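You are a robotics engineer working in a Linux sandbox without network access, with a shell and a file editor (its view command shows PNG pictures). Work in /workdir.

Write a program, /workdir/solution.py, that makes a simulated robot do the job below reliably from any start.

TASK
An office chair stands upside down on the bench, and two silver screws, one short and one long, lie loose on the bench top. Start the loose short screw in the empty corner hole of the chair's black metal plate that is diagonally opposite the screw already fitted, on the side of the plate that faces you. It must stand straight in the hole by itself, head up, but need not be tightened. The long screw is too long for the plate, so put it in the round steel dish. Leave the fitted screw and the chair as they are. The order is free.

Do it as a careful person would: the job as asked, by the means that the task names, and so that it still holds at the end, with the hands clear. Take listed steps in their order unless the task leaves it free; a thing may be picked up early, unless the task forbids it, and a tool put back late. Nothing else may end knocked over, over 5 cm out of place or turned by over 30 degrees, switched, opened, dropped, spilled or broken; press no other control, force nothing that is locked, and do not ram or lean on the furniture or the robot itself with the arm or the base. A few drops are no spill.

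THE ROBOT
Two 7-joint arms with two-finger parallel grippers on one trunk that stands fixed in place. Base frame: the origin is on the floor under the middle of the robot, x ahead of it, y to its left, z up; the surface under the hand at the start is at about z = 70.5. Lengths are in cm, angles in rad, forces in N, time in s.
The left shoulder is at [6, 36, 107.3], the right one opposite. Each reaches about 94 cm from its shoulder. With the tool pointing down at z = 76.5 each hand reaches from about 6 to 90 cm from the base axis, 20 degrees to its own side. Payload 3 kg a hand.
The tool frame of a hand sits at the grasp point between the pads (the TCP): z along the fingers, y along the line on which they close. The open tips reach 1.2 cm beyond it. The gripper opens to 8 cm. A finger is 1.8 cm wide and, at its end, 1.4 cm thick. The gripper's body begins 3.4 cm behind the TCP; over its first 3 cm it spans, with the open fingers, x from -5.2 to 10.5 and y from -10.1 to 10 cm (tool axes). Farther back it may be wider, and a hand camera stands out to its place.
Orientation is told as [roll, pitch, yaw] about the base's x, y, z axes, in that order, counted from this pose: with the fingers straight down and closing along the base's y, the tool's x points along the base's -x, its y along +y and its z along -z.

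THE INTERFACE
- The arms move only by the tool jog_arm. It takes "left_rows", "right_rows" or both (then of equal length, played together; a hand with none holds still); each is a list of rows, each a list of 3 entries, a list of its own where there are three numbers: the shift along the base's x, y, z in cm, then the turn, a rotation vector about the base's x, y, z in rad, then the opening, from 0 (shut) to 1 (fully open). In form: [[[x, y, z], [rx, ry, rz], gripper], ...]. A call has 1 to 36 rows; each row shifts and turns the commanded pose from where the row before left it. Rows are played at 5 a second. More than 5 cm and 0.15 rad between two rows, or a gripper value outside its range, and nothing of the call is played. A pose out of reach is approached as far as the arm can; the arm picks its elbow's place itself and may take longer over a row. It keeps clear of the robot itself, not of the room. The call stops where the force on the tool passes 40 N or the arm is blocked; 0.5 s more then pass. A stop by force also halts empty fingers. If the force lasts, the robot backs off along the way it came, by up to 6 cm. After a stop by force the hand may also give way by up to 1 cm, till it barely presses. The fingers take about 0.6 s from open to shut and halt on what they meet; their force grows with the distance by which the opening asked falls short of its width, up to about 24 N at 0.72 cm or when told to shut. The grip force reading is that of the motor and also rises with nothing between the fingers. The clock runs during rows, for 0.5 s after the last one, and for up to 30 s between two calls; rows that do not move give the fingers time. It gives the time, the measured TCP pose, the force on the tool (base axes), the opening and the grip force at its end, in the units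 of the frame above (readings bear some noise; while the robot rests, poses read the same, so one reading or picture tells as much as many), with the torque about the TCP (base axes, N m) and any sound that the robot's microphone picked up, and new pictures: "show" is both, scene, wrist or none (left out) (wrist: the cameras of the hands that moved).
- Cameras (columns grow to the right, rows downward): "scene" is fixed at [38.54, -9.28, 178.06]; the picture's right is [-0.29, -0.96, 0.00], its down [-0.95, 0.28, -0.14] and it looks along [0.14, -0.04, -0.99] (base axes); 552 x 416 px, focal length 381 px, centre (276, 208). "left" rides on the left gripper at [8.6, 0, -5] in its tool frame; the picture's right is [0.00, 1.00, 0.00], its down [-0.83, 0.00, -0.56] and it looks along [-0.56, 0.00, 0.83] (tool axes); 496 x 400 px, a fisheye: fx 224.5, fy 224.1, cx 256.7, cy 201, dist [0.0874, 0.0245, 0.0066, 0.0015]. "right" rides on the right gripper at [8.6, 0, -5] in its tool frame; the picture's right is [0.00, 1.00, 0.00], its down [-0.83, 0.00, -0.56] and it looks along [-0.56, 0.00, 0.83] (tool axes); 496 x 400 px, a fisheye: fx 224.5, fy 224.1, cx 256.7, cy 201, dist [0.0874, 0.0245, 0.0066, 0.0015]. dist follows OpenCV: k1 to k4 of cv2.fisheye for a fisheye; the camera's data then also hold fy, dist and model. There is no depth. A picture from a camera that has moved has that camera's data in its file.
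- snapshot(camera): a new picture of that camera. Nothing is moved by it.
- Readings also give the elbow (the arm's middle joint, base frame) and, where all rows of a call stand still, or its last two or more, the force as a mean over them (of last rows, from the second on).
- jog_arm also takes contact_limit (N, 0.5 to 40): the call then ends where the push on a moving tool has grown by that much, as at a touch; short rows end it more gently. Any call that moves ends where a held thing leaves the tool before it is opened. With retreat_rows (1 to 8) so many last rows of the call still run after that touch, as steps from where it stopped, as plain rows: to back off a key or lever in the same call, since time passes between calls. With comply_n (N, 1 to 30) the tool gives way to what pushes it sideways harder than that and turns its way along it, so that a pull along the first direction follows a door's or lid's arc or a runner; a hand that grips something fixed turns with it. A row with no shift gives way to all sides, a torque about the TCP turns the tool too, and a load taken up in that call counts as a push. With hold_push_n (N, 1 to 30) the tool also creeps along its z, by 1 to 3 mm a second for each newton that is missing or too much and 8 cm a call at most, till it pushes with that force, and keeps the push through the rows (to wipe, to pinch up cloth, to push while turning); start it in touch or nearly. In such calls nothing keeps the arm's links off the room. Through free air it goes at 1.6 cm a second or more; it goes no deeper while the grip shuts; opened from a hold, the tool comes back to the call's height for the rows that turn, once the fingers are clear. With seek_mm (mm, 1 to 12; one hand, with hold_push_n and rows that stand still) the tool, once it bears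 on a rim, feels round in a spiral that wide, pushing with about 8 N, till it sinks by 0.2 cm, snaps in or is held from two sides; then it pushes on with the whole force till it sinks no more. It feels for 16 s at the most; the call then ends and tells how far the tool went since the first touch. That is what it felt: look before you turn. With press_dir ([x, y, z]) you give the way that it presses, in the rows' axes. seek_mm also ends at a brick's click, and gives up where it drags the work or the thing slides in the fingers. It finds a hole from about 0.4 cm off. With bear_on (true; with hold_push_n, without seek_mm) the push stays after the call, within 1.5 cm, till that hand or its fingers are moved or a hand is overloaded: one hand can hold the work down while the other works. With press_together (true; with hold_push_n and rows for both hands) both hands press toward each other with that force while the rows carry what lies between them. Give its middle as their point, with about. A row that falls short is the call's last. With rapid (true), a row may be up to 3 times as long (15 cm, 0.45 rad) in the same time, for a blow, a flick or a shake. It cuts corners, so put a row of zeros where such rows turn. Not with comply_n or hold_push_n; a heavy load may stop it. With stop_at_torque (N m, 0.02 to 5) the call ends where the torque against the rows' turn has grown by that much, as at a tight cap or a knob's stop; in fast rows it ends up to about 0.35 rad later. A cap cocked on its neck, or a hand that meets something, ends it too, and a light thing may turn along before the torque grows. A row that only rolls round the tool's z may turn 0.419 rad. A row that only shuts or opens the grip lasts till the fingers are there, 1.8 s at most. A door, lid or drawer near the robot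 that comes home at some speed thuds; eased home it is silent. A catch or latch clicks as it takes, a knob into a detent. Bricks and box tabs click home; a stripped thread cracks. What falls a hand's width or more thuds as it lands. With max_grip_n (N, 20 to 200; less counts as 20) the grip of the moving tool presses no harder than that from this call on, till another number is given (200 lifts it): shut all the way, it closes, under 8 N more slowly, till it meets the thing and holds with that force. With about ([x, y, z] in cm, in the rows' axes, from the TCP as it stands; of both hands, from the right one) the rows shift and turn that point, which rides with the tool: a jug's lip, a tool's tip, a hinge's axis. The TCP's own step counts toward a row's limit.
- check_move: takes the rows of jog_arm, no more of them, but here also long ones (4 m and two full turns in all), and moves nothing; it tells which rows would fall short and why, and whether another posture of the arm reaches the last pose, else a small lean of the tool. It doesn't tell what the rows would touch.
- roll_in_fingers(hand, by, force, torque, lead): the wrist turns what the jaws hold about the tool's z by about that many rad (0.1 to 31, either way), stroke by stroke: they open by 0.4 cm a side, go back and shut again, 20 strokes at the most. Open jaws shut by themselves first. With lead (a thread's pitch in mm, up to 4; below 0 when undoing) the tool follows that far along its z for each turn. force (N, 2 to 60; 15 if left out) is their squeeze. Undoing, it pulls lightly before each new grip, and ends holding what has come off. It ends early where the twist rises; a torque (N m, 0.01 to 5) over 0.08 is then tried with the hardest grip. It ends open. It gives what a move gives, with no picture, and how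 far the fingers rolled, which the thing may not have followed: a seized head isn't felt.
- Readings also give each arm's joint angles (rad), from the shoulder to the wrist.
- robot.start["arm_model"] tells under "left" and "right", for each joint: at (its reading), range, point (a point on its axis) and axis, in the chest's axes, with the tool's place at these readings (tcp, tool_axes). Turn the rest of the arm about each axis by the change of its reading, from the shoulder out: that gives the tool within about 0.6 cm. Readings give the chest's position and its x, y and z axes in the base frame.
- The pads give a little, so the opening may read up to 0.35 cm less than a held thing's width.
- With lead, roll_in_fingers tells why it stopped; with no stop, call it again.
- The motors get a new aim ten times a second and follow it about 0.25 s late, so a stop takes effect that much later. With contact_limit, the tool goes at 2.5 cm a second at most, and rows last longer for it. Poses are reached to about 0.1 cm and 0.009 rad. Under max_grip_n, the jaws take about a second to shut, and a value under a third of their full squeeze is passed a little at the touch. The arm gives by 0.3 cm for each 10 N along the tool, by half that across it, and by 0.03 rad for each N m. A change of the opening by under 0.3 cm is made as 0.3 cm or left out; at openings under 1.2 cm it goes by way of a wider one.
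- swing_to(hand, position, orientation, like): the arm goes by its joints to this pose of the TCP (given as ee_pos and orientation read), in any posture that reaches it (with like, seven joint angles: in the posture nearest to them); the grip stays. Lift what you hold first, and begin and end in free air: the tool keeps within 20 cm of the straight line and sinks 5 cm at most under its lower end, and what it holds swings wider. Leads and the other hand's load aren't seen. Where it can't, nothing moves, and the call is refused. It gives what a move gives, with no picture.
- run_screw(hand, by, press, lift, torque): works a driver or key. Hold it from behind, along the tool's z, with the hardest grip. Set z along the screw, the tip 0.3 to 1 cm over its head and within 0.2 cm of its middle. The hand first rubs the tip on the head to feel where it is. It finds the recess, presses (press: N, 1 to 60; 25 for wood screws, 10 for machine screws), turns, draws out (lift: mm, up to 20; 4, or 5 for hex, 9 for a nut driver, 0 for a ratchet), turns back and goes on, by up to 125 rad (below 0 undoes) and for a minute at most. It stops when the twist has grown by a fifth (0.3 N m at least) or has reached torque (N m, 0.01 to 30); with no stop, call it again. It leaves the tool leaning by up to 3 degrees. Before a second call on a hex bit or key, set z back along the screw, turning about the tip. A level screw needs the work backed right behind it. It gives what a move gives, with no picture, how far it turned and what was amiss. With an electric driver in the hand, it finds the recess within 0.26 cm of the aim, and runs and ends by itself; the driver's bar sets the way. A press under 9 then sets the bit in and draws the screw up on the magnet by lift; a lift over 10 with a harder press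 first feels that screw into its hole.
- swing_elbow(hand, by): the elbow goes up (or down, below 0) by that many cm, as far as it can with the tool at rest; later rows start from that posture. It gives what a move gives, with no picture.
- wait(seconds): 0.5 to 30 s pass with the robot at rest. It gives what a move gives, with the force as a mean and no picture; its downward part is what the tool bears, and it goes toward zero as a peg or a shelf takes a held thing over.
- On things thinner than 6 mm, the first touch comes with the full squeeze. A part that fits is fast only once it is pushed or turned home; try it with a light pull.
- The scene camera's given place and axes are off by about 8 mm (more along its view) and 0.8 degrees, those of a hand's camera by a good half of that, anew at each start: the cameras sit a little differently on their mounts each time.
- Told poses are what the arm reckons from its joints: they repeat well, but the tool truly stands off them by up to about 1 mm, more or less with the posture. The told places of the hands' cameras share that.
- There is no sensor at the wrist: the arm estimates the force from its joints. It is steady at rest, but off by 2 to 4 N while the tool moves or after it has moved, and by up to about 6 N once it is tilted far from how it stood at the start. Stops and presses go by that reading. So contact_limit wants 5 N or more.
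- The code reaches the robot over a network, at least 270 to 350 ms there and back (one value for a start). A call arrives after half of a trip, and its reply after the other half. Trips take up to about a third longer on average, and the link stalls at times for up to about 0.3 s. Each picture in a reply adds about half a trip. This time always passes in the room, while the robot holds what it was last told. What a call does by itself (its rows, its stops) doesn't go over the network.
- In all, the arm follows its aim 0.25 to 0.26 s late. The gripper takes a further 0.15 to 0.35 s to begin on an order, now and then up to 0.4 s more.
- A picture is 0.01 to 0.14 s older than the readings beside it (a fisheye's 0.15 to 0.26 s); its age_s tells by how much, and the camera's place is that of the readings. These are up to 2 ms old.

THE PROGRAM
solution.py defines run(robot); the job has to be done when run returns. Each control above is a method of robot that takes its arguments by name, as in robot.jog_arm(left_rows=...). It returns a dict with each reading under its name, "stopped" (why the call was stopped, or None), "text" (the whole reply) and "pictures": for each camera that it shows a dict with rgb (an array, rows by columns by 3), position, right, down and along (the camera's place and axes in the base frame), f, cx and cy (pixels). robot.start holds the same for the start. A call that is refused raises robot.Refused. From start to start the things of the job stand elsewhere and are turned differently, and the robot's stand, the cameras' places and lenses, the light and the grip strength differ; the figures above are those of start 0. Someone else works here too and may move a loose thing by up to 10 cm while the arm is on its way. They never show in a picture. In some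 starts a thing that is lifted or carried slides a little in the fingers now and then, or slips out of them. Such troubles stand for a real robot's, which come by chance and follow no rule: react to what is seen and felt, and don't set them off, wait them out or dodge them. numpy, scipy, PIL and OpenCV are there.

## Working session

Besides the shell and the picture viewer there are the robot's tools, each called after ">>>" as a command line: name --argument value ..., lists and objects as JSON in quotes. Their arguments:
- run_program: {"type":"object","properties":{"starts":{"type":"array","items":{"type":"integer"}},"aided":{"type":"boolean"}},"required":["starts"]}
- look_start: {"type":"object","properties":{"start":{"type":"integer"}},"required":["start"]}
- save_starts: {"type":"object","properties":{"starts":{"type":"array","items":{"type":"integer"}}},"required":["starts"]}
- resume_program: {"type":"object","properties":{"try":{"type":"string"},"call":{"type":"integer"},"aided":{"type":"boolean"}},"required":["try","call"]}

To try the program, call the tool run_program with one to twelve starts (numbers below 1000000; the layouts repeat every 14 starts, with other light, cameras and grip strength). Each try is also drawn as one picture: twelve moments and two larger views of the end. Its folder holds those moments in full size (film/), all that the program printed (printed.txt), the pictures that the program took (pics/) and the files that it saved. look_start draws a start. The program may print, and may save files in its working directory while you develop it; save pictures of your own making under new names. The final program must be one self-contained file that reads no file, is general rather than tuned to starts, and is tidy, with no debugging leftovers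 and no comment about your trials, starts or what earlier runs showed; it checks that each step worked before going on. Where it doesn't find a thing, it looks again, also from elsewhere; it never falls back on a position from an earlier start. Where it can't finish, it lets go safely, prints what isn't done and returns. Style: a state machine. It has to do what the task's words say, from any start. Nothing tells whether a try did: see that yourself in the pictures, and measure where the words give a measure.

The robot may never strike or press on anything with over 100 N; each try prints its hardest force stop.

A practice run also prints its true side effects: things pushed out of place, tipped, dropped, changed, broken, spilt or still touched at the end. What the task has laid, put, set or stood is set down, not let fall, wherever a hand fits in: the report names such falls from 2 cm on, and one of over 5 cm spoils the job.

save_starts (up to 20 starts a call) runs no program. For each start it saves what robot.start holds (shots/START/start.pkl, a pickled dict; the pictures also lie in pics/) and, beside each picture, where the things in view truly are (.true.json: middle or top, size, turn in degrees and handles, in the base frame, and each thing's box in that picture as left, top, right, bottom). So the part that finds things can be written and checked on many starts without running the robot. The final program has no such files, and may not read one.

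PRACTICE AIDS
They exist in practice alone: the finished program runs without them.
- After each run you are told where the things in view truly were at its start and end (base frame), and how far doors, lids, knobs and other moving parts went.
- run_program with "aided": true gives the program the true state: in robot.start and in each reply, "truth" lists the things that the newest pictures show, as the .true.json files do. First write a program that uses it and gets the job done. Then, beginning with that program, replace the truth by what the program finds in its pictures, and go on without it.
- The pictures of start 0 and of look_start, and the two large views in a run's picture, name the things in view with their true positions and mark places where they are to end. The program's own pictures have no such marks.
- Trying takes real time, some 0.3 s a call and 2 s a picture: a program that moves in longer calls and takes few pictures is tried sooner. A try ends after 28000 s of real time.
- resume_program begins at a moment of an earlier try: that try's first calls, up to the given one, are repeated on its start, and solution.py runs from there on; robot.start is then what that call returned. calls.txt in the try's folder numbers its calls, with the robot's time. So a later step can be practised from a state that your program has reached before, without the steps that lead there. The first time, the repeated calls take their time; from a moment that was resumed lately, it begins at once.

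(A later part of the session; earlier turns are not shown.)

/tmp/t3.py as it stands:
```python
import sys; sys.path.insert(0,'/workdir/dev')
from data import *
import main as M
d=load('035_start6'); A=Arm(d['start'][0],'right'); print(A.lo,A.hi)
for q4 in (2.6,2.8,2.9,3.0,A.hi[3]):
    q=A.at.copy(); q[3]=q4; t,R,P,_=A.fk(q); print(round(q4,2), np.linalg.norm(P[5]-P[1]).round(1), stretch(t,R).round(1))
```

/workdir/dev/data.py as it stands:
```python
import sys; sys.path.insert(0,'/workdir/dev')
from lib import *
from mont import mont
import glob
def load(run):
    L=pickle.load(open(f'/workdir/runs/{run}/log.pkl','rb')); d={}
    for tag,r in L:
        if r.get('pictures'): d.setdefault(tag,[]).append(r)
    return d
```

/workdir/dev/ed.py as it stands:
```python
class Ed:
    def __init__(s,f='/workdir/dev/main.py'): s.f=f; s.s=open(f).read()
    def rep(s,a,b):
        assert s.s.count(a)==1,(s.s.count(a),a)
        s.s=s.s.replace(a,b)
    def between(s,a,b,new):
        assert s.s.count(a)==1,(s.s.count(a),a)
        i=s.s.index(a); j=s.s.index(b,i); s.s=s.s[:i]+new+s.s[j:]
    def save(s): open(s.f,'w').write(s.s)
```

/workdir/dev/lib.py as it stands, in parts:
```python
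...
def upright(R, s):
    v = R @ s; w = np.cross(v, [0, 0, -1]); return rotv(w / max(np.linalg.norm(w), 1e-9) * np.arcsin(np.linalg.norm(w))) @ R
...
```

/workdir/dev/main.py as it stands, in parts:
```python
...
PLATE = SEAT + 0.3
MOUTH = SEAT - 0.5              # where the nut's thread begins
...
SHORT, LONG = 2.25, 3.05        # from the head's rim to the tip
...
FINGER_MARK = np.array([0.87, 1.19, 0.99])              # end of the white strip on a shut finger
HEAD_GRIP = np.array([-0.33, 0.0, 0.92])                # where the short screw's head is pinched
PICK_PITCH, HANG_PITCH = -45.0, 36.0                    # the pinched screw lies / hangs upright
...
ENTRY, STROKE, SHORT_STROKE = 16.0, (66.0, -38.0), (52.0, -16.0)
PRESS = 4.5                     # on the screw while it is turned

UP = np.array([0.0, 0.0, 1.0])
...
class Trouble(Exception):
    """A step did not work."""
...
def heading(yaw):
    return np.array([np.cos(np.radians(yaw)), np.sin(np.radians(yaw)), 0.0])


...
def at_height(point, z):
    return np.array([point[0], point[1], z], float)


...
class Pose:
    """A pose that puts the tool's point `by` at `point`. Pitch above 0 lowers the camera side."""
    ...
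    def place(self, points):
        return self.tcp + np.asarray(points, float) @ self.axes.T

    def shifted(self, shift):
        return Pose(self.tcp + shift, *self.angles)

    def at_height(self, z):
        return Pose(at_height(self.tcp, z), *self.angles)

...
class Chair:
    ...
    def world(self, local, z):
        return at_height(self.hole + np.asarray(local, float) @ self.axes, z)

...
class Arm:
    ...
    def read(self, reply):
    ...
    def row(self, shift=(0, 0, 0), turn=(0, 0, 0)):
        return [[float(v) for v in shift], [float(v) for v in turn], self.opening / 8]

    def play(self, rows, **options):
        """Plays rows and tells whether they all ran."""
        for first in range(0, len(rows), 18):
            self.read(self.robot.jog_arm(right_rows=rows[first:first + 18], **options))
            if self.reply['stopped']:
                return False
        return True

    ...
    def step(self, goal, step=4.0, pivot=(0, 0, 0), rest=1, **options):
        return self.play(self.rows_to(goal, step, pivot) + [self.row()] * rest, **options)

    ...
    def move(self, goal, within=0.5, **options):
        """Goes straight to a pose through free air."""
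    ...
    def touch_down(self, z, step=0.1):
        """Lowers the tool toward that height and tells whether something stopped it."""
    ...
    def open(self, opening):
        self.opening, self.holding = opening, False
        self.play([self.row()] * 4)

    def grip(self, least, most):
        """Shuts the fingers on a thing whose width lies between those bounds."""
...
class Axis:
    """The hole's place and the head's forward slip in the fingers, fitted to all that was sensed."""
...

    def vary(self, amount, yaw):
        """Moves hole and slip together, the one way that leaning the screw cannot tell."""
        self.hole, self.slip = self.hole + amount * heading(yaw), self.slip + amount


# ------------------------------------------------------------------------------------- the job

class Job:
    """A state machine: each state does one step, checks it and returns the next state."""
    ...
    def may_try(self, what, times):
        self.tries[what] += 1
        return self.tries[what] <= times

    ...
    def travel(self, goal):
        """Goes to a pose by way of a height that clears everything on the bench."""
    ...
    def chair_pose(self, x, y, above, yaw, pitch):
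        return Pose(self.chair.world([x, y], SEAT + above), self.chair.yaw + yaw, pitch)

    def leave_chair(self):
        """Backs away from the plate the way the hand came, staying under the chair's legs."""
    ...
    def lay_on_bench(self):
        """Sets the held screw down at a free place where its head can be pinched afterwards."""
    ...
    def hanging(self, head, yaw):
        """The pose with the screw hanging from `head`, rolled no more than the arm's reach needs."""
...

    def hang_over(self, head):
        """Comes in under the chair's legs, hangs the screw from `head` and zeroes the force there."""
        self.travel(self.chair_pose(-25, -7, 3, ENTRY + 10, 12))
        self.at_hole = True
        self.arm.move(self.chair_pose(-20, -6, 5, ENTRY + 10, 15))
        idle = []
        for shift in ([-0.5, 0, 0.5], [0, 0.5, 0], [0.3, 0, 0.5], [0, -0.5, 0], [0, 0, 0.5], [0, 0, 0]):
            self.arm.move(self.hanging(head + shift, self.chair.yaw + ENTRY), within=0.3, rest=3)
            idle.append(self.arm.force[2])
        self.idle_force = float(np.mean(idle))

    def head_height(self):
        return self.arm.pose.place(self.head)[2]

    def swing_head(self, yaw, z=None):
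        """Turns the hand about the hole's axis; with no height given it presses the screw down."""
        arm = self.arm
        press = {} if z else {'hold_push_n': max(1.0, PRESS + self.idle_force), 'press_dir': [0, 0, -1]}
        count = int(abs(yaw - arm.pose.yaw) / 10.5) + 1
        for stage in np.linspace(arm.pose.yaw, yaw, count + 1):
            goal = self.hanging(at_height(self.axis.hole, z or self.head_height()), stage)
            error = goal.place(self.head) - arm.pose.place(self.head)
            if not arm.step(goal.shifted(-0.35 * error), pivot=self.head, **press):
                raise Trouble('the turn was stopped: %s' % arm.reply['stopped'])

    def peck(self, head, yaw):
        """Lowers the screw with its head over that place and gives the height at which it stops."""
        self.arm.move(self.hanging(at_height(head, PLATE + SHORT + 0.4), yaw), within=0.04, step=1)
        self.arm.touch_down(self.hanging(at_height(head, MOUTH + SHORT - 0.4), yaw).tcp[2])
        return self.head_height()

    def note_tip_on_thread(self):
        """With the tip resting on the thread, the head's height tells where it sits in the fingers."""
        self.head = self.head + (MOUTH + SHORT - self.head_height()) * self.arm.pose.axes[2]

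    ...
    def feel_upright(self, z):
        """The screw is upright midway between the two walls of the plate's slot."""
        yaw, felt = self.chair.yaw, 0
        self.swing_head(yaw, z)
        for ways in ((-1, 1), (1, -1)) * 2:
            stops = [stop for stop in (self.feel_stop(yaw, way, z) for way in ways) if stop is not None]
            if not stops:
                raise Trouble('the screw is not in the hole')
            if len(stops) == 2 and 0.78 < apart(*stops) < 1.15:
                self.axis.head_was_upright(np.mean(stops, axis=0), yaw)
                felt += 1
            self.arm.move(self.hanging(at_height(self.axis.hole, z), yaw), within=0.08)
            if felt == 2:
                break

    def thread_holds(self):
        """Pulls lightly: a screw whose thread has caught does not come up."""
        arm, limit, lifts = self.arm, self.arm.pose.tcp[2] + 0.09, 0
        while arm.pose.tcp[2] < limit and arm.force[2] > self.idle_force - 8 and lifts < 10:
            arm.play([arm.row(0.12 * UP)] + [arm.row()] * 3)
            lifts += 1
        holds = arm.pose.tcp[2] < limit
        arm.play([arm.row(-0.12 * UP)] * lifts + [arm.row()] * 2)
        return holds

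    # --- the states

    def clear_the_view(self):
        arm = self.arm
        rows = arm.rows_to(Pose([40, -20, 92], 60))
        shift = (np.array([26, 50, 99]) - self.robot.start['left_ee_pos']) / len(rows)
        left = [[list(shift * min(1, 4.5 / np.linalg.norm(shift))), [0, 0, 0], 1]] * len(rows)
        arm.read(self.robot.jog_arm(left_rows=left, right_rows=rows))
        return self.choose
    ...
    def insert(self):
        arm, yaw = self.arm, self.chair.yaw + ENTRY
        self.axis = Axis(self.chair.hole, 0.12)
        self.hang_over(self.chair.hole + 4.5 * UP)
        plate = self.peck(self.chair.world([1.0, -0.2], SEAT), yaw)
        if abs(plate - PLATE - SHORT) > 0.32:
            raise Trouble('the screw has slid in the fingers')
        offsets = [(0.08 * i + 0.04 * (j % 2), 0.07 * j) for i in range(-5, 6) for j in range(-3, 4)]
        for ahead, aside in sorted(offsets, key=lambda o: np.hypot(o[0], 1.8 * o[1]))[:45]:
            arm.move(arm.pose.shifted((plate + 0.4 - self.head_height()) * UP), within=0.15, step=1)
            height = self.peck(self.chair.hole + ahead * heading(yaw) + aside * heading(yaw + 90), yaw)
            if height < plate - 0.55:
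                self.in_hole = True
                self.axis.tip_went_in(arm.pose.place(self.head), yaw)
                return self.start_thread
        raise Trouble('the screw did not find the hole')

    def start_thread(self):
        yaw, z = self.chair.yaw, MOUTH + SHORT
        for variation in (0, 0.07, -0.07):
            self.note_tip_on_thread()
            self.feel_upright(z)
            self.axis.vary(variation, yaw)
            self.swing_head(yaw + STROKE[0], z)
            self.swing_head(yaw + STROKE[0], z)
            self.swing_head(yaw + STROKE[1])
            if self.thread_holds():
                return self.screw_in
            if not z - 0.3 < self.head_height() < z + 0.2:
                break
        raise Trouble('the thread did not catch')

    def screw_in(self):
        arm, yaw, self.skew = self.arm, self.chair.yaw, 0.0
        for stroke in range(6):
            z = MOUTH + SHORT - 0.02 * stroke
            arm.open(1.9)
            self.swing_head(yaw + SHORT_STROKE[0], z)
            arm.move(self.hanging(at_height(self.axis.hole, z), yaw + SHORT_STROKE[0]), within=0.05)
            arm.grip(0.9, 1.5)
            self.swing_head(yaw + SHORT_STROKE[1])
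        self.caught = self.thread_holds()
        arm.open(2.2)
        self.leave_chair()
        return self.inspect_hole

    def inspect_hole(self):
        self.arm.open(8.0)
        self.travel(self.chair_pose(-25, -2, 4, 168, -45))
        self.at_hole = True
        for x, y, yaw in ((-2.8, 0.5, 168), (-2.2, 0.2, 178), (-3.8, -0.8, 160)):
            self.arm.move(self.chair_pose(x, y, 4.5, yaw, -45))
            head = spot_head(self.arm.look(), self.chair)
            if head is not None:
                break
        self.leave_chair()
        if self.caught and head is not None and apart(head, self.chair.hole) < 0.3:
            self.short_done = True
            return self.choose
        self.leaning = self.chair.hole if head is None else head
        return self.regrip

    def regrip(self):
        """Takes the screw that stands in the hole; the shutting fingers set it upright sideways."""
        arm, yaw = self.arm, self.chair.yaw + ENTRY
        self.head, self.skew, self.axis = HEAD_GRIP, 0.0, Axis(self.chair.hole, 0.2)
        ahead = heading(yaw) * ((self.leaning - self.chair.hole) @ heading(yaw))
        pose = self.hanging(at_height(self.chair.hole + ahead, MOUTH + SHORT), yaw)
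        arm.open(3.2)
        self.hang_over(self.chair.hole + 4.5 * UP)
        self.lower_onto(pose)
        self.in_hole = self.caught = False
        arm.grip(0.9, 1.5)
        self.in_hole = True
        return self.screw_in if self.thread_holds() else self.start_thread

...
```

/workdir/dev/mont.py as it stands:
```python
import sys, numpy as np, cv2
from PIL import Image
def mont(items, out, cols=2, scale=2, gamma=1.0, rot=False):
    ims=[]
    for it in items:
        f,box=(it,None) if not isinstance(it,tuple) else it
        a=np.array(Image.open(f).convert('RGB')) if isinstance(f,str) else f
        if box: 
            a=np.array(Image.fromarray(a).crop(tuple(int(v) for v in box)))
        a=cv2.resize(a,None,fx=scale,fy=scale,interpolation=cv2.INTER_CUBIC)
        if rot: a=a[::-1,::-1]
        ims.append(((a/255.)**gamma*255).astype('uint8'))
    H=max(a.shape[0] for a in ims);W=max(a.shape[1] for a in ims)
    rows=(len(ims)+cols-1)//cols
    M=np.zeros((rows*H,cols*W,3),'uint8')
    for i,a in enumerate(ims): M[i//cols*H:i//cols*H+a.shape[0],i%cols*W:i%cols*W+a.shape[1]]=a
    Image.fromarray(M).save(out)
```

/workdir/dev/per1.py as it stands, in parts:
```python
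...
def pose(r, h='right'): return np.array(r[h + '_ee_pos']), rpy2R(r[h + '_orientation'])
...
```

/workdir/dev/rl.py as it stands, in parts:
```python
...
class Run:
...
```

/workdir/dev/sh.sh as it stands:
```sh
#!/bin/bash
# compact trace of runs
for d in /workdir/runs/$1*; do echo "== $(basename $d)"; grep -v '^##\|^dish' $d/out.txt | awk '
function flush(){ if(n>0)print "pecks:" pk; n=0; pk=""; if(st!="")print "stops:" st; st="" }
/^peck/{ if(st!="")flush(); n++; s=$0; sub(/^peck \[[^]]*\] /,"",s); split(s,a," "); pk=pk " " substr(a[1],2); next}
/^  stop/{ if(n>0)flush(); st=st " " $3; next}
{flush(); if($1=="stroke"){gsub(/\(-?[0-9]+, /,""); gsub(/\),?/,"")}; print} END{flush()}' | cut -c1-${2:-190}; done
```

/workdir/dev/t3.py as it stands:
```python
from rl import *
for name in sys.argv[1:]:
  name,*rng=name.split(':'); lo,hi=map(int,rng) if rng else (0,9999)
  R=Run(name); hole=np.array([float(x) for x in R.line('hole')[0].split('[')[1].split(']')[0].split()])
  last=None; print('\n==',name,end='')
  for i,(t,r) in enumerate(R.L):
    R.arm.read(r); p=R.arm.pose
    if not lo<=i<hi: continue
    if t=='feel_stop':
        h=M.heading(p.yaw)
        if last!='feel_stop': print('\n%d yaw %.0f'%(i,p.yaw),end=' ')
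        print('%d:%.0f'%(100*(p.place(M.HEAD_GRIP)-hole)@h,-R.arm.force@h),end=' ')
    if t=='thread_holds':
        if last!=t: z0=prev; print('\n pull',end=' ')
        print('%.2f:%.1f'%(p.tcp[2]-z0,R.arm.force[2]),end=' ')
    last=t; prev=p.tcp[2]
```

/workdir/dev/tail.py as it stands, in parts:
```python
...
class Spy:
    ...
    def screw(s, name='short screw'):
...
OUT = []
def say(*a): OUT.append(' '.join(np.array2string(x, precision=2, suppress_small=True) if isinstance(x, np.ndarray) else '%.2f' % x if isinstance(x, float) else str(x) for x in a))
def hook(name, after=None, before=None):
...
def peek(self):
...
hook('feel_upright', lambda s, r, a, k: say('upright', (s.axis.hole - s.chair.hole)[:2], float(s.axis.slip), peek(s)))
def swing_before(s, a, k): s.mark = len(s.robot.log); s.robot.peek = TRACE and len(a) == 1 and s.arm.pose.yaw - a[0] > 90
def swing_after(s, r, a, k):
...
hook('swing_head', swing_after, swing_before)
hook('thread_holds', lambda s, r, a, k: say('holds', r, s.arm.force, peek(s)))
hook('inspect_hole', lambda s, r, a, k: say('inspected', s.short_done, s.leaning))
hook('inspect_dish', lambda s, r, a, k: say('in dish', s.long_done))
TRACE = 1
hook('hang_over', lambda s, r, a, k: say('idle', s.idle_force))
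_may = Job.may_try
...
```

```bash
/workdir/dev/sh.sh 040
```

```text
== 040_start1
hole [80.45  1.2  78.5 ] 11.78 [ 9.2  -0.33 -5.34]
screw [47.18 18.27 71.15] 337.26 3.05 70.50
in dish True
screw [48.12  4.2  71.15] 329.11 2.25 70.50
pinch [-0.38 -0.    0.85] 0.55 1.16 ([48.9, 3.7, 75.0], -91.0, 81) [48.01  4.22 75.2 ]
idle 1.30
pecks: 9.24
!! insert the screw has slid in the fingers call 94 [80.81  0.85 81.95] [27.61 36.38 -0.55] [0.379, 1.065, 0.084, 1.316, -0.229, 0.133, 0.129]
screw [51.05  4.6  71.15] 341.40 2.25 70.50
pinch [-0.33 -0.    0.92] 1.25 1.16 ([51.9, 4.2, 75.0], -82.0, 81) [51.01  4.68 75.13]
idle 2.05
pecks: 9.27
!! insert the screw has slid in the fingers call 140 [80.85  0.8  82.07] [27.7  35.88 -1.39] [0.403, 1.059, 0.054, 1.314, -0.187, 0.143, 0.099]
!! recover the screw slipped out of the fingers call 143 [65.43 -6.61 83.63] [33.91 21.37  0.27] [0.237, 0.604, 0.201, 2.028, -0.204, 0.155, -0.014]
screw [70.47 -1.78 79.15] 274.93 2.25 78.50
screw [53.72  6.75 71.15] 331.71 2.25 70.50
pinch [-0.31 -0.    0.89] 0.37 1.16 ([54.5, 6.1, 75.0], 63.0, 81) [53.62  6.6  75.11]
idle 1.00
pecks: 9.23
!! insert the screw has slid in the fingers call 228 [80.86  0.84 82.02] [27.62 35.92 -0.23] [0.52, 1.063, -0.063, 1.309, 0.243, 0.148, -0.202]
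== 040_start11
hole [85.44  1.13 78.5 ] 11.87 [ 8.39  0.04 -5.67]
screw [52.18 18.22 71.15] 336.57 3.05 70.50
in dish True
screw [53.08  4.12 71.15] 330.30 2.25 70.50
pinch [-0.3  -0.    0.92] 0.52 1.16 ([53.9, 3.7, 74.9], -91.0, 81) [53.09  4.18 75.07]
idle 2.38
pecks: 8.84 8.02
stops: -0.47 0.26 0.46 -0.49 -0.52 0.43
upright [-0.   -0.02] 0.02 ([85.4, 1.1, 79.3], 174.0, 1)
stroke z 80.08 [1 2 2 2 4 4 4 3 2 0 1]
holds True [-2.6 -0.6  3.4] ([85.5, 1.1, 79.3], 136.0, 0)
holds False [-1.5  0.4  4. ] ([85.5, 1.1, 79.2], 131.0, 0)
inspected False [85.42  1.08 80.25]
idle 2.47
holds True [-1.2 -0.7  2.6] ([85.5, 1.1, 79.2], 131.0, 1)
holds True [ 1.9 -1.4  6.3] ([85.4, 1.1, 79.1], 120.0, 0)
inspected True [85.42  1.08 80.25]
== 040_start6
hole [80.5  -3.92 78.5 ] 11.93 [ 8.54 -0.09 -5.17]
screw [47.25 13.16 71.15] 338.69 3.05 70.50
in dish True
screw [48.12 -0.86 71.15] 329.83 2.25 70.50
screw [47.44  7.26 71.15] 337.11 2.25 70.50
pinch [-0.35 -0.    0.9 ] -0.69 1.13 ([48.2, 6.9, 74.9], -80.0, 81) [47.36  7.25 75.1 ]
idle 1.50
pecks: 8.90 8.53 8.88 8.07
stops: -0.51 0.16 0.46 -0.48 -0.51 0.11 0.52 -0.44
upright [-0.    0.02] -0.02 ([80.4, -3.9, 79.3], 173.0, 1)
stroke z 80.22 [1 1 2 3 3 4 3 4 4 5 5]
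holds False [-4.3 -1.6  5.5] ([80.4, -3.8, 79.3], 139.0, 4)
stops: -0.10 0.43 0.46 -0.07 -0.09 0.52 0.54 -0.46
upright [-0.    0.02] -0.02 ([80.5, -3.9, 79.3], 173.0, 1)
stroke z 80.19 [3 3 3 2 1 1 2 3 4 5 5]
holds False [-4.3 -1.3  5.1] ([80.5, -3.8, 79.3], 135.0, 6)
stops: -0.22 0.44 0.39 -0.11 -0.10 0.06 0.39 -0.11
upright [0.07 0.04] 0.05 ([80.5, -3.9, 79.3], 174.0, 5)
stroke z 80.22 [5 6 6 6 6 4 3 3 3 4 4]
holds False [-3.8 -0.9  2.5] ([80.5, -3.8, 79.3], 136.0, 5)
!! start_thread the thread did not catch call 394 [79.8  -3.4  80.71] [-26.06  35.7    0.88] [0.99, 1.232, -0.752, 1.276, 0.257, 0.499, 1.03]
holds False [-3.6 -0.9  3.6] ([80.5, -3.8, 79.3], 136.0, 5)
screw [55.28  0.7  71.15] 338.19 2.25 70.50
pinch [-0.22 -0.    1.06] -1.35 1.13 ([56.3, 0.3, 75.0], -94.0, 84) [55.42  0.63 75.1 ]
idle 1.32
pecks: 8.91 8.59 8.90 8.07
stops: -0.40 0.49 0.55 -0.39
upright [ 0.02 -0.01] -0.04 ([80.5, -3.9, 79.3], 173.0, 1)
stroke z 80.09 [3 3 3 3 3 3 1 1 1 1 1]
holds True [-1.5 -2.7  5.5] ([80.4, -3.9, 79.3], 130.0, 1)
holds True [-9.6 -3.3  1. ] ([80.5, -3.9, 79.2], 101.0, 1)
inspected True None
```

```bash
cd /workdir/dev && cat > t8.py <<'E'
from rl import *
R=Run('040_start1')
for i in list(range(89,95))+list(range(136,141)):
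    t,r=R.L[i]; R.arm.read(r); p=R.arm.pose
    print(i,t,p.place(M.HEAD_GRIP)-[80.45,1.2,2.25],R.arm.force,(r['stopped'] or '')[:110])
R=Run('040_start6'); hole=np.array([80.5,-3.92,80.25]); L=R.L; n=0
for i in range(len(L)):
    if L[i][0]=='thread_holds' and L[i-1][0]=='swing_head' and L[i-14][0]=='swing_head':
        o=[];f=[];a=[]
        for t,r in L[i-11:i]:
            R.arm.read(r); p=R.arm.pose; h=M.heading(p.yaw); s=M.heading(p.yaw+90); e=p.place([-.35,0,.9])-hole
            o.append('%3d,%3d'%(100*e@h,100*e@s)); f.append('%3d,%3d'%(R.arm.force@h,R.arm.force@s)); a.append('%7.1f'%p.roll)
        print(i,'\n err ',' '.join(o),'\n F   ',' '.join(f),'\n roll',' '.join(a))
E
python t8.py; python t3.py 040_start11 | grep pull
```

```text
89 hang_over [-0.01 -0.45 80.68] [1.1 1.  1.2] 
90 hang_over [ 0.04 -0.06 81.13] [ 0.6 -0.5  1.3] 
91 hang_over [ 0.    0.04 80.64] [-0.1  0.4  3.3] 
92 peck [ 1.05  0.01 79.15] [-1.5  0.1  2.7] 
93 peck [ 1.05  0.01 79.16] [-0.5 -0.4  1.3] stopped in row 5 (right hand): the force on the tool changed by as much as was asked; the commanded pose now l
94 peck [ 1.08  0.02 79.16] [-0.6 -0.2  1.5] stopped in row 6 (right hand): the force on the tool changed by as much as was asked; the commanded pose now l
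136 peck [ 0.92  0.03 79.25] [0.7 0.9 4.5] 
137 peck [ 1.    0.08 79.26] [-1.   0.5  6.6] 
138 peck [ 1.05 -0.   79.25] [-1.7  1.1  6.9] 
139 peck [ 1.08 -0.01 79.25] [-0.4 -0.7  2.9] stopped in row 6 (right hand): the force on the tool changed by as much as was asked; the commanded pose now l
140 peck [ 1.12 -0.04 79.27] [-0.3 -0.5  2.2] stopped in row 6 (right hand): the force on the tool changed by as much as was asked; the commanded pose now l
231 
 err    5, -3   9, -3   4, -1   3, -4   1, -1  -2,  0   3,  0  -2,  2   0,  3  -5,  7  -4,  7 
 F     -1,  0   0, -2   0, -1   0,  0  -1,  0  -2, -2  -2, -2  -2, -2  -2, -4  -4, -4  -4, -3 
 roll     0.6     0.6     0.5     1.0     0.5     1.0     0.8     0.7     0.5     0.7     0.9
317 
 err    2,-12   0,-11   0,-11   0, -9   0, -7   2, -1   3,  0   0,  4  -5,  7  -7, 11  -2, 10 
 F     -2,  0  -1, -2  -3, -2  -1, -4  -1, -3  -2, -1  -2, -3  -3, -3  -2, -2  -5, -4  -4, -3 
 roll     0.6     0.4     0.6     0.8     0.9     0.7     0.7     1.0     0.5     0.6     0.6
390 
 err    4, -6   1,-10   2,-15   3,-14   6,-13   0, -2   0,  1  -1,  2  -5,  1   0,  6   0,  4 
 F      0,  4  -1,  0   0, -1  -2, -2  -2, -4  -3, -3  -3, -3  -2, -4  -1, -3  -1, -4  -2, -5 
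 roll     0.8     0.5     0.5     0.5     1.1     0.5     0.7     0.6     0.7     0.7     0.6
523 
 err    6, -4   8, -3   8, -8   8, -8   6, -8   5, -8   5, -6   3,  1  10,  1  10,  1  11, -1 
 F     -2,  0  -4,  0  -3,  0  -1, -1  -3,  0  -1, -2  -2, -4  -1, -1  -1, -3   0, -2   0, -3 
 roll     1.7     1.2     1.1     1.6     1.1     1.4     1.4     1.6     1.2     1.4     1.3
648 
 err   13, -9   4,  0   5,  2   5,  2   5, -2   3,  1   6, -3   7, -2   4, -2   5,  0   6,  0 
 F     -3,  0  -1,  0  -1,  0  -2,  1  -3,  2  -2,  0  -5,  2  -4,  1  -5,  0  -5,  0  -4, -2 
 roll     0.0    -0.2    -0.2    -0.1     0.2    -0.2     0.3     0.0    -0.2     0.2    -0.1
 pull 0.00:3.6 0.00:1.5 0.00:-1.7 0.00:-5.2 0.01:-8.3 0.01:3.4 
 pull 0.00:5.7 0.00:4.9 0.00:2.6 0.00:-1.5 0.01:-5.3 0.16:-6.7 0.16:4.0 
 pull 0.01:0.2 0.01:-2.8 0.02:-6.6 0.02:2.6 
 pull 0.00:5.1 0.00:3.5 0.00:2.1 0.00:0.5 0.01:-1.0 0.01:-4.0 0.01:-5.3 0.04:-6.6 0.03:6.3 
```

```bash
cd /workdir/dev && cat > t9.py <<'E'
from rl import *
for name in sys.argv[1:]:
    R=Run(name); on=False; print(name,end='')
    for i,(t,r) in enumerate(R.L):
        if t=='inspect_pinch': on=True; n=0; print('\n',i,end=' ')
        if on:
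            print('%s%.2f/%.0f'%(t[0],r['right_width'],r['right_grasp_force']),end=' ')
            n+=t in('peck',)
            if n>3 or t=='find_screw': on=False
    print()
E
python t9.py 040_start1 039_start1 039_start5 039_start0 040_start11; grep -c . ../runs/040_start1/calls.txt; sed -n 80,96p ../runs/040_start1/calls.txt | tr '\n' ';'; python - <<'E'
import pickle
L=pickle.load(open('/workdir/runs/040_start1/log.pkl','rb'))
print([(i,L[i][0],L[i][1]['time']) for i in range(79,95)])
E
```

```text
040_start1
 81 i1.16/35 h1.16/35 h1.16/35 h1.16/35 h1.16/35 h1.16/35 h1.16/35 h1.16/35 h1.16/34 h1.16/35 h1.16/35 p1.16/35 p1.16/35 p1.16/35 r1.16/35 r1.16/35 r1.12/35 r1.12/34 r1.12/35 r1.12/35 r1.12/35 r1.12/35 r2.44/0 r2.44/0 f2.44/0 
 122 i1.16/35 h1.16/35 h1.16/35 h1.16/35 h1.16/35 h1.16/35 h1.12/35 h1.12/35 h1.12/35 h1.12/35 h1.12/35 h1.12/34 p1.12/35 p1.12/35 p1.12/35 p1.12/34 
 210 i1.16/35 h1.16/34 h1.16/36 h1.16/35 h1.16/35 h1.16/34 h1.12/35 h1.12/35 h1.12/35 h1.12/35 h1.12/35 h1.12/35 p1.12/35 p1.12/35 p1.12/35 p1.12/35 
039_start1
 78 i1.16/35 i1.16/35 i1.16/35 i1.16/35 i1.16/35 i1.16/35 p1.16/35 p1.16/35 p1.16/35 p1.16/35 
039_start5
 86 i1.14/34 i1.14/34 i1.14/34 i1.14/34 i1.12/34 i1.12/34 p1.12/33 p1.12/34 p1.12/34 p1.12/34 
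 647 i1.12/34 i1.12/34 i1.12/34 i1.12/34 i1.12/34 i1.12/34 p1.12/34 p1.12/34 i1.12/34 p1.12/34 p1.12/34 
039_start0
 81 i1.16/24 i1.16/24 i1.16/24 i1.16/24 i1.16/24 i1.16/24 p1.16/24 p1.16/24 i1.16/25 p1.16/24 p1.16/23 
040_start11
 84 i1.16/25 h1.16/25 h1.16/25 h1.16/25 h1.16/25 h1.16/25 h1.16/25 h1.16/25 h1.16/25 h1.16/26 h1.16/25 p1.16/25 p1.16/25 i1.16/25 p1.16/24 p1.16/25 
241
80 154.1 s jog_arm;81 155.4 s jog_arm;82 157.0 s jog_arm;83 161.5 s jog_arm;84 162.7 s jog_arm;85 164.1 s jog_arm;86 166.6 s jog_arm;87 168.3 s jog_arm;88 169.9 s jog_arm;89 171.6 s jog_arm;90 173.2 s jog_arm;91 174.8 s jog_arm;92 176.3 s jog_arm;93 178.1 s jog_arm;94 180.3 s jog_arm;95 181.7 s jog_arm;96 183.0 s jog_arm;[(79, 'pinch_short', 152.1), (80, 'pinch_short', 154.1), (81, 'inspect_pinch', 155.4), (82, 'hang_over', 157.0), (83, 'hang_over', 161.5), (84, 'hang_over', 162.7), (85, 'hang_over', 164.1), (86, 'hang_over', 166.6), (87, 'hang_over', 168.3), (88, 'hang_over', 169.9), (89, 'hang_over', 171.6), (90, 'hang_over', 173.2), (91, 'hang_over', 174.8), (92, 'peck', 176.3), (93, 'peck', 178.1), (94, 'peck', 180.3)]
```

```bash
cd /workdir && grep -n "## start_thread" runs/040_start6/out.txt | head -1; python - <<'E'
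import pickle
L=pickle.load(open('/workdir/runs/040_start6/log.pkl','rb'))
i=[i for i,(t,r) in enumerate(L) if t=='swing_head'][0]-1
t=L[i][1]['time']; print(i,t,[l for l in open('/workdir/runs/040_start6/calls.txt') if ' %.1f s'%t in l])
E
cat > dev/exp2.py <<'E'

def run(robot):
    spy = Spy(robot); job = Job(spy); arm = job.arm
    arm.opening, arm.holding = 0.0, True
    job.chair = Chair([80.5,-3.92,0], 11.93); job.axis = Axis(job.chair.hole, .1)
    job.head, job.skew, job.idle_force = np.array([-0.35,0,0.9]), -0.69, 1.5
    job.note_tip_on_thread(); z = MOUTH + SHORT
    press = {'hold_push_n': 6, 'press_dir': [0, 0, -1]}
    def err():
        e = arm.pose.place(job.head) - job.axis.hole; y = arm.pose.yaw
        return '%d,%d' % (100 * e @ heading(y), 100 * e @ heading(y + 90))
    def stroke(p, i, end=-20, step=10.5):
        job.swing_head(job.chair.yaw + 66, z + .05); job.swing_head(job.chair.yaw + 66, z + .05)
        T = [err()]; total = np.zeros(3)
        for k, stage in enumerate(np.linspace(arm.pose.yaw, job.chair.yaw + end, int((66 - end) / step) + 2)):
            goal = job.hanging(at_height(job.axis.hole, job.head_height()), stage)
            error = goal.place(job.head) - arm.pose.place(job.head)
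            total += error
            arm.step(goal.shifted((p - 1) * error + i * total), pivot=job.head, **press)
            T.append(err())
        say('P', p, 'I', i, ' '.join(T), peek(job))
    try:
        job.swing_head(job.chair.yaw + 40, z); T = [err()]
        for way in (1, 1, 1, -1, -1, -1, -1, -1, -1, 1, 1, 1):
            arm.play([arm.row(way * 0.08 * heading(arm.pose.yaw)), arm.row()], **press); T.append(err())
        say('persist', ' '.join(T))
        for p, i in ((.65, 0), (1, 0), (.65, .3), (1, .4), (.4, 0)): stroke(p, i)
        job.swing_head(job.chair.yaw + 16, z + .05)
        arm.move(arm.pose.shifted(2.5 * UP), step=1); job.leave_chair()
        job.carry = (180, PICK_PITCH, 0, 1.5); job.lay_on_bench(); arm.open(1.2)
        job.travel(Pose([46, -8, 74], 150, -45)); arm.touch_down(71.0, step=.2); say('bench', arm.pose.place([-.9, 0, 1.2]), arm.pose.angles); arm.move(arm.pose.shifted(4 * UP))
        job.head, job.skew = HEAD_GRIP, 0; job.hang_over(job.chair.hole + 4.5 * UP)
        for phi in (16, 66, 30, -38):
            arm.move(job.hanging(at_height(job.chair.hole, 81), job.chair.yaw + phi), pivot=job.head); arm.move(job.hanging(at_height(job.chair.hole, 80.6), job.chair.yaw + phi), within=.06)
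            hit = arm.touch_down(arm.pose.tcp[2] - 1.5); say('phi', phi, hit, job.head_height(), arm.pose.angles, arm.reply['right_ft_torque'])
            arm.move(arm.pose.shifted(1.2 * UP), within=.2)
    except Exception: say(traceback.format_exc())
    open('out.txt', 'w').write('\n'.join(OUT) + '\n')
E
cat dev/main.py dev/tail.py dev/exp2.py > solution.py
```

```text
28:## start_thread call 140 t 276.30
140 276.3 ['140 276.3 s jog_arm\n']
```

>>> resume_program --try "040_start6" --call 140 --aided true

```text
start 6: the program crashed; ended at 277 s after 0 calls; force stops 0; side effects: screw short is still touched; picture: runs/041_start6/film.png
truly, at the start (base frame, cm): short screw middle [48.9, -1.4, 71.0], turned -90.0 degrees; near right plate hole top [80.4, -3.9, 78.0], turned -90.0 degrees; long screw middle [48.5, 12.6, 71.0], turned -90.0 degrees; screw dish middle [30.0, -10.2, 71.8], turned 164.0 degrees; castor middle [58.0, 3.6, 116.7], turned -90.0 degrees; stubby screwdriver middle [52.7, -40.9, 72.1], turned 87.0 degrees
truly, at the end (base frame, cm): short screw middle [80.5, -3.9, 79.3], turned -169.0 degrees; near right plate hole top [80.4, -3.9, 78.0], turned -90.0 degrees; long screw middle [30.3, -10.4, 71.4], turned -101.0 degrees; screw dish middle [30.0, -10.2, 71.8], turned 164.0 degrees; tension knob middle [89.5, 0.2, 85.2], turned to 360.0 degrees (shut 0.0, open 1440.0); tilt housing middle [88.1, 6.8, 84.0], turned to -0.0 degrees (shut 0.0, open 12.0); tilt mechanism middle [87.8, 8.1, 80.3], turned -78.0 degrees; chair seat middle [89.4, 9.2, 74.5], turned -90.0 degrees; height lever middle [96.9, 11.9, 84.5], turned to -0.0 degrees (shut 0.0, open 12.0); gas lift middle [87.9, 7.5, 106.1], slid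 to -0.0 (shut -10.0, open 0.0); red screwdriver middle [83.8, 24.0, 80.0], turned -175.0 degrees; five-star base middle [87.9, 7.5, 112.0], turned to -0.0 degrees (shut 0.0, open 360.0); castor middle [58.0, 3.6, 116.7], turned -90.0 degrees
truly, parts that move: tilt housing turns from 0 (shut) to 12 (open) degrees: -0 at the start, -0 to -0 on the way, -0 at the end; tension knob turns from 0 (shut) to 1440 (open) degrees: 360 at the start, 360 to 360 on the way, 360 at the end; gas lift slides from -100 (shut) to 0 (open) mm: -0 at the start, -0 to -0 on the way, -0 at the end; height lever turns from 0 (shut) to 12 (open) degrees: -0 at the start, -0 to -0 on the way, -0 at the end; five-star base turns from 0 (shut) to 360 (open) degrees: -0 at the start, -0 to -0 on the way, -0 at the end
Traceback (most recent call last):
  File "solution.py", line 1149, in run
    spy = Spy(robot); job = Job(spy); arm = job.arm
                            ~~~^^^^^
  File "solution.py", line 562, in __init__
    self.arm = Arm(robot)
               ~~~^^^^^^^
  File "solution.py", line 444, in __init__
    picture = robot.start['pictures']['right']
              ~~~~~~~~~~~~~~~~~~~~~~~^^^^^^^^^
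KeyError: 'right'
```

```bash
cd /workdir; cat $(ls -d runs/* | tail -1)/out.txt | cut -c1-250
```

```text
cat: runs/041_start6/out.txt: No such file or directory
```

```bash
cd /workdir; sed -i 's/    spy = Spy(robot); job = Job(spy); arm = job.arm/    spy = Spy(robot); spy.start = robot.snapshot(camera="right") if "right_ee_pos" in robot.snapshot(camera="right") else dict(robot.start, pictures=robot.snapshot(camera="right")["pictures"]); job = Job(spy); arm = job.arm/' dev/exp2.py; cat dev/main.py dev/tail.py dev/exp2.py > solution.py
```

```text
(no output)
```

>>> resume_program --try "040_start6" --call 140 --aided true

```text
start 6: the program ran to its end; ended at 557 s after 180 calls; force stops 0; side effects: none; picture: runs/042_start6/film.png
truly, at the start (base frame, cm): short screw middle [48.9, -1.4, 71.0], turned -90.0 degrees; near right plate hole top [80.4, -3.9, 78.0], turned -90.0 degrees; long screw middle [48.5, 12.6, 71.0], turned -90.0 degrees; screw dish middle [30.0, -10.2, 71.8], turned 164.0 degrees; castor middle [58.0, 3.6, 116.7], turned -90.0 degrees; stubby screwdriver middle [52.7, -40.9, 72.1], turned 87.0 degrees
truly, at the end (base frame, cm): near right plate hole top [80.5, -3.9, 78.0], turned -90.0 degrees; long screw middle [30.3, -10.4, 71.4], turned -101.0 degrees; screw dish middle [30.0, -10.2, 71.8], turned 164.0 degrees; tension knob middle [89.5, 0.2, 85.2], turned to 360.0 degrees (shut 0.0, open 1440.0); tilt housing middle [88.1, 6.8, 84.0], turned to -0.0 degrees (shut 0.0, open 12.0); tilt mechanism middle [87.8, 8.1, 80.3], turned -78.0 degrees; chair seat middle [89.4, 9.2, 74.5], turned -90.0 degrees; height lever middle [96.9, 11.9, 84.5], turned to -0.0 degrees (shut 0.0, open 12.0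); gas lift middle [87.9, 7.5, 106.0], slid to -0.04 (shut -10.0, open 0.0); red screwdriver middle [83.8, 24.0, 80.0], turned -175.0 degrees; five-star base middle [87.9, 7.5, 112.0], turned to 0.0 degrees (shut 0.0, open 360.0); castor middle [58.0, 3.6, 116.6], turned -90.0 degrees
truly, parts that move: tension knob turns from 0 (shut) to 1440 (open) degrees: 360 at the start, 360 to 360 on the way, 360 at the end; tilt housing turns from 0 (shut) to 12 (open) degrees: -0 at the start, -0 to -0 on the way, -0 at the end; height lever turns from 0 (shut) to 12 (open) degrees: -0 at the start, -0 to -0 on the way, -0 at the end; gas lift slides from -100 (shut) to 0 (open) mm: -0 at the start, -0.4 to -0 on the way, -0.4 at the end; five-star base turns from 0 (shut) to 360 (open) degrees: -0 at the start, -0 to -0 on the way, 0 at the end
```

```bash
cd /workdir; cat $(ls -d runs/* | tail -1)/out.txt | cut -c1-250
```

```text
persist 3,-7 11,-7 14,-8 26,-11 26,-11 16,-11 11,-12 3,-7 1,-6 0,-5 -1,-5 -1,-4 0,-4
P 0.65 I 0 1,6 4,2 3,0 1,-5 2,-10 6,-9 2,-5 -2,-5 -7,-7 -4,-6 0,-4 ([80.4, -4.0, 79.3], 155.0, 2)
P 1 I 0 6,0 0,-3 -1,-1 0,-7 -4,-1 -8,-3 5,-2 -2,3 0,2 0,3 0,1 ([80.4, -3.9, 79.3], 155.0, 1)
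P 0.65 I 0.30 2,3 4,2 4,1 0,-6 -2,-10 -6,-12 -2,-8 -8,-7 1,13 -6,19 -7,18 ([80.4, -3.8, 79.3], 154.0, 6)
P 1 I 0.40 1,-1 0,0 2,-3 -8,-2 0,-4 -4,2 3,4 -3,9 0,5 4,5 5,0 ([80.5, -3.9, 79.3], 155.0, 1)
P 0.40 I 0 0,2 0,0 0,-4 0,-10 -3,-9 -1,-13 0,-11 0,-7 -1,5 -3,4 -1,6 ([80.5, -3.9, 79.3], 153.0, 4)
bench [46.19 -8.08 70.54] [149.72 -45.09  -0.12]
idle 0.80
phi 16 True 79.78 [28.19 35.81 -0.23] [0.58, -0.17, -0.1]
phi 66 True 79.77 [77.69 36.21  0.  ] [0.37, 0.02, 0.03]
phi 30 True 79.77 [41.94 35.87  0.  ] [0.41, -0.09, -0.03]
phi -38 True 80.22 [-25.66  35.98  -0.23] [-0.04, -0.2, 0.17]
```

```bash
cd /workdir/dev && python - <<'E'
from ed import Ed
e=Ed()
e.rep("HEAD_GRIP = np.array([-0.33, 0.0, 0.92])","HEAD_GRIP = np.array([-0.43, 0.0, 0.82])")
e.rep("PRESS = 4.5 ","PRESS = 5.0 ")
e.between("\n    def vary(self","\n\n# ------------------------------------------------------------------------------------- the job","")
e.between('    def hang_over(self','    def head_height','''    def hang_over_hole(self):
        """Comes in under the chair's legs and turns the hand till a pinched screw hangs upright."""
        self.travel(self.chair_pose(-25, -7, 3, ENTRY + 10, 12))
        self.at_hole = True
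        self.arm.move(self.chair_pose(-20, -6, 5, ENTRY + 10, 15))
        self.arm.move(self.hanging(self.chair.hole + 4.5 * UP, self.chair.yaw + ENTRY))

''')
e.s=e.s.replace("self.hang_over(self.chair.hole + 4.5 * UP)","self.hang_over_hole()")
e.between('    def swing_head(self','    def peck','''    def turns(self, yaw):
        return np.linspace(self.arm.pose.yaw, yaw, int(abs(yaw - self.arm.pose.yaw) / 10.5) + 2)

    def swing_head(self, yaw, z):
        """Turns the hand about the hole's axis at a height where it bears on nothing."""
        arm = self.arm
        for stage in self.turns(yaw):
            goal = self.hanging(at_height(self.axis.hole, z), stage)
            error = goal.place(self.head) - arm.pose.place(self.head)
            if not arm.step(goal.shifted(-0.3 * error), pivot=self.head):
                raise Trouble('the turn was stopped: %s' % arm.reply['stopped'])
            self.idle_force += 0.2 * (arm.force[2] - self.idle_force)
        arm.move(goal, within=0.06)

    def stroke(self, yaw):
        """Turns the screw about the hole's axis while pressing it down."""
        arm, push = self.arm, max(1.0, PRESS + self.idle_force)
        for stage in self.turns(yaw):
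            goal = self.hanging(at_height(self.axis.hole, self.head_height()), stage)
            if not arm.step(goal, pivot=self.head, hold_push_n=push, press_dir=[0, 0, -1]):
                raise Trouble('the turn was stopped: %s' % arm.reply['stopped'])

''')
e.rep('''        self.swing_head(yaw, z)
        for ways in''','''        self.swing_head(yaw, z)
        for ways in''')
e.between('    def thread_holds(self','    # --- the states','''    def thread_holds(self):
        """Pulls lightly: a screw whose thread has caught does not come up."""
        arm, limit, lifts, holds = self.arm, self.arm.pose.tcp[2] + 0.2, 0, False
        while not holds and arm.pose.tcp[2] < limit and lifts < 14:
            arm.play([arm.row(0.12 * UP)] + [arm.row()] * 3)
            lifts, holds = lifts + 1, arm.force[2] < self.idle_force - 7.5
        arm.play([arm.row(-0.12 * UP)] * lifts + [arm.row()] * 2)
        return holds

''')
e.rep("if abs(plate - PLATE - SHORT) > 0.32:","if not -0.3 < plate - PLATE - SHORT < 0.52:")
e.between('    def start_thread(self):','    def inspect_hole(self):','''    def start_thread(self):
        yaw, z = self.chair.yaw, MOUTH + SHORT
        for _ in range(2):
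            self.note_tip_on_thread()
            self.feel_upright(z + 0.1)
            self.swing_head(yaw + STROKE[0], z + 0.1)
            self.stroke(yaw + STROKE[1])
            if self.thread_holds():
                return self.screw_in
            if self.head_height() > z + 0.25:
                raise Trouble('the screw came out of the hole')
        self.swing_head(yaw + ENTRY, self.head_height())
        self.arm.open(2.6)
        raise Trouble('the thread did not catch')

    def screw_in(self):
        arm, yaw, self.skew = self.arm, self.chair.yaw, 0.0
        for count in range(6):
            arm.open(1.9)
            self.swing_head(yaw + SHORT_STROKE[0], MOUTH + SHORT - 0.02 * count)
            arm.grip(0.9, 1.5)
            self.stroke(yaw + SHORT_STROKE[1])
        self.caught = self.thread_holds()
        arm.open(2.2)
        self.leave_chair()
        return self.inspect_hole

''')
e.rep('''        self.head, self.skew, self.axis = HEAD_GRIP, 0.0, Axis(self.chair.hole, 0.2)
        ahead = heading(yaw) * ((self.leaning - self.chair.hole) @ heading(yaw))
        pose = self.hanging(at_height(self.chair.hole + ahead, MOUTH + SHORT), yaw)
''','''        nudges = ((0, 0), (0, 0.08), (0, -0.08), (0.08, 0), (-0.08, 0))
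        hole = self.chair.world(nudges[self.tries['regrip'] % len(nudges)], MOUTH + SHORT)
        self.tries['regrip'] += 1
        self.head, self.skew, self.axis = HEAD_GRIP + [0.07, 0, 0.1], 0.0, Axis(hole, 0.2)
        pose = self.hanging(hole + heading(yaw) * ((self.leaning - hole) @ heading(yaw)), yaw)
''')
e.save()
t=Ed('/workdir/dev/tail.py')
t.between("def swing_before","hook('thread_holds'","""def stroke_before(s, a, k): s.mark = len(s.robot.log); s.long = s.arm.pose.yaw - a[0] > 90; s.robot.peek = TRACE and s.long
def stroke_after(s, r, a, k):
    if s.long:
        T = []
        for _, x in s.robot.log[s.mark:]: s.robot.last = x; t = s.robot.screw(); T.append(t and t[2])
        say('stroke z', s.head_height(), 'idle', s.idle_force, T if TRACE else '')
hook('swing_head'); hook('stroke', stroke_after, stroke_before)
""")
t.rep("hook('hang_over', lambda s, r, a, k: say('idle', s.idle_force))","hook('hang_over_hole'); hook('regrip', lambda s, r, a, k: say('regripped', s.arm.width, peek(s)))")
t.rep("say('inspected', s.short_done, s.leaning)","say('inspected', s.short_done, s.leaning, s.robot.screw())")
t.save()
E
cd ..; cat > dev/drop1.py <<'E'

_st = Job.start_thread
def start_thread(self):
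    if self.may_try('forced', 1):
        self.arm.open(2.6); raise Trouble('released on purpose')
    return _st(self)
Job.start_thread = start_thread
E
cat dev/main.py dev/tail.py dev/drop1.py > solution.py; python -c "import solution"
```

```text
(no output)
```

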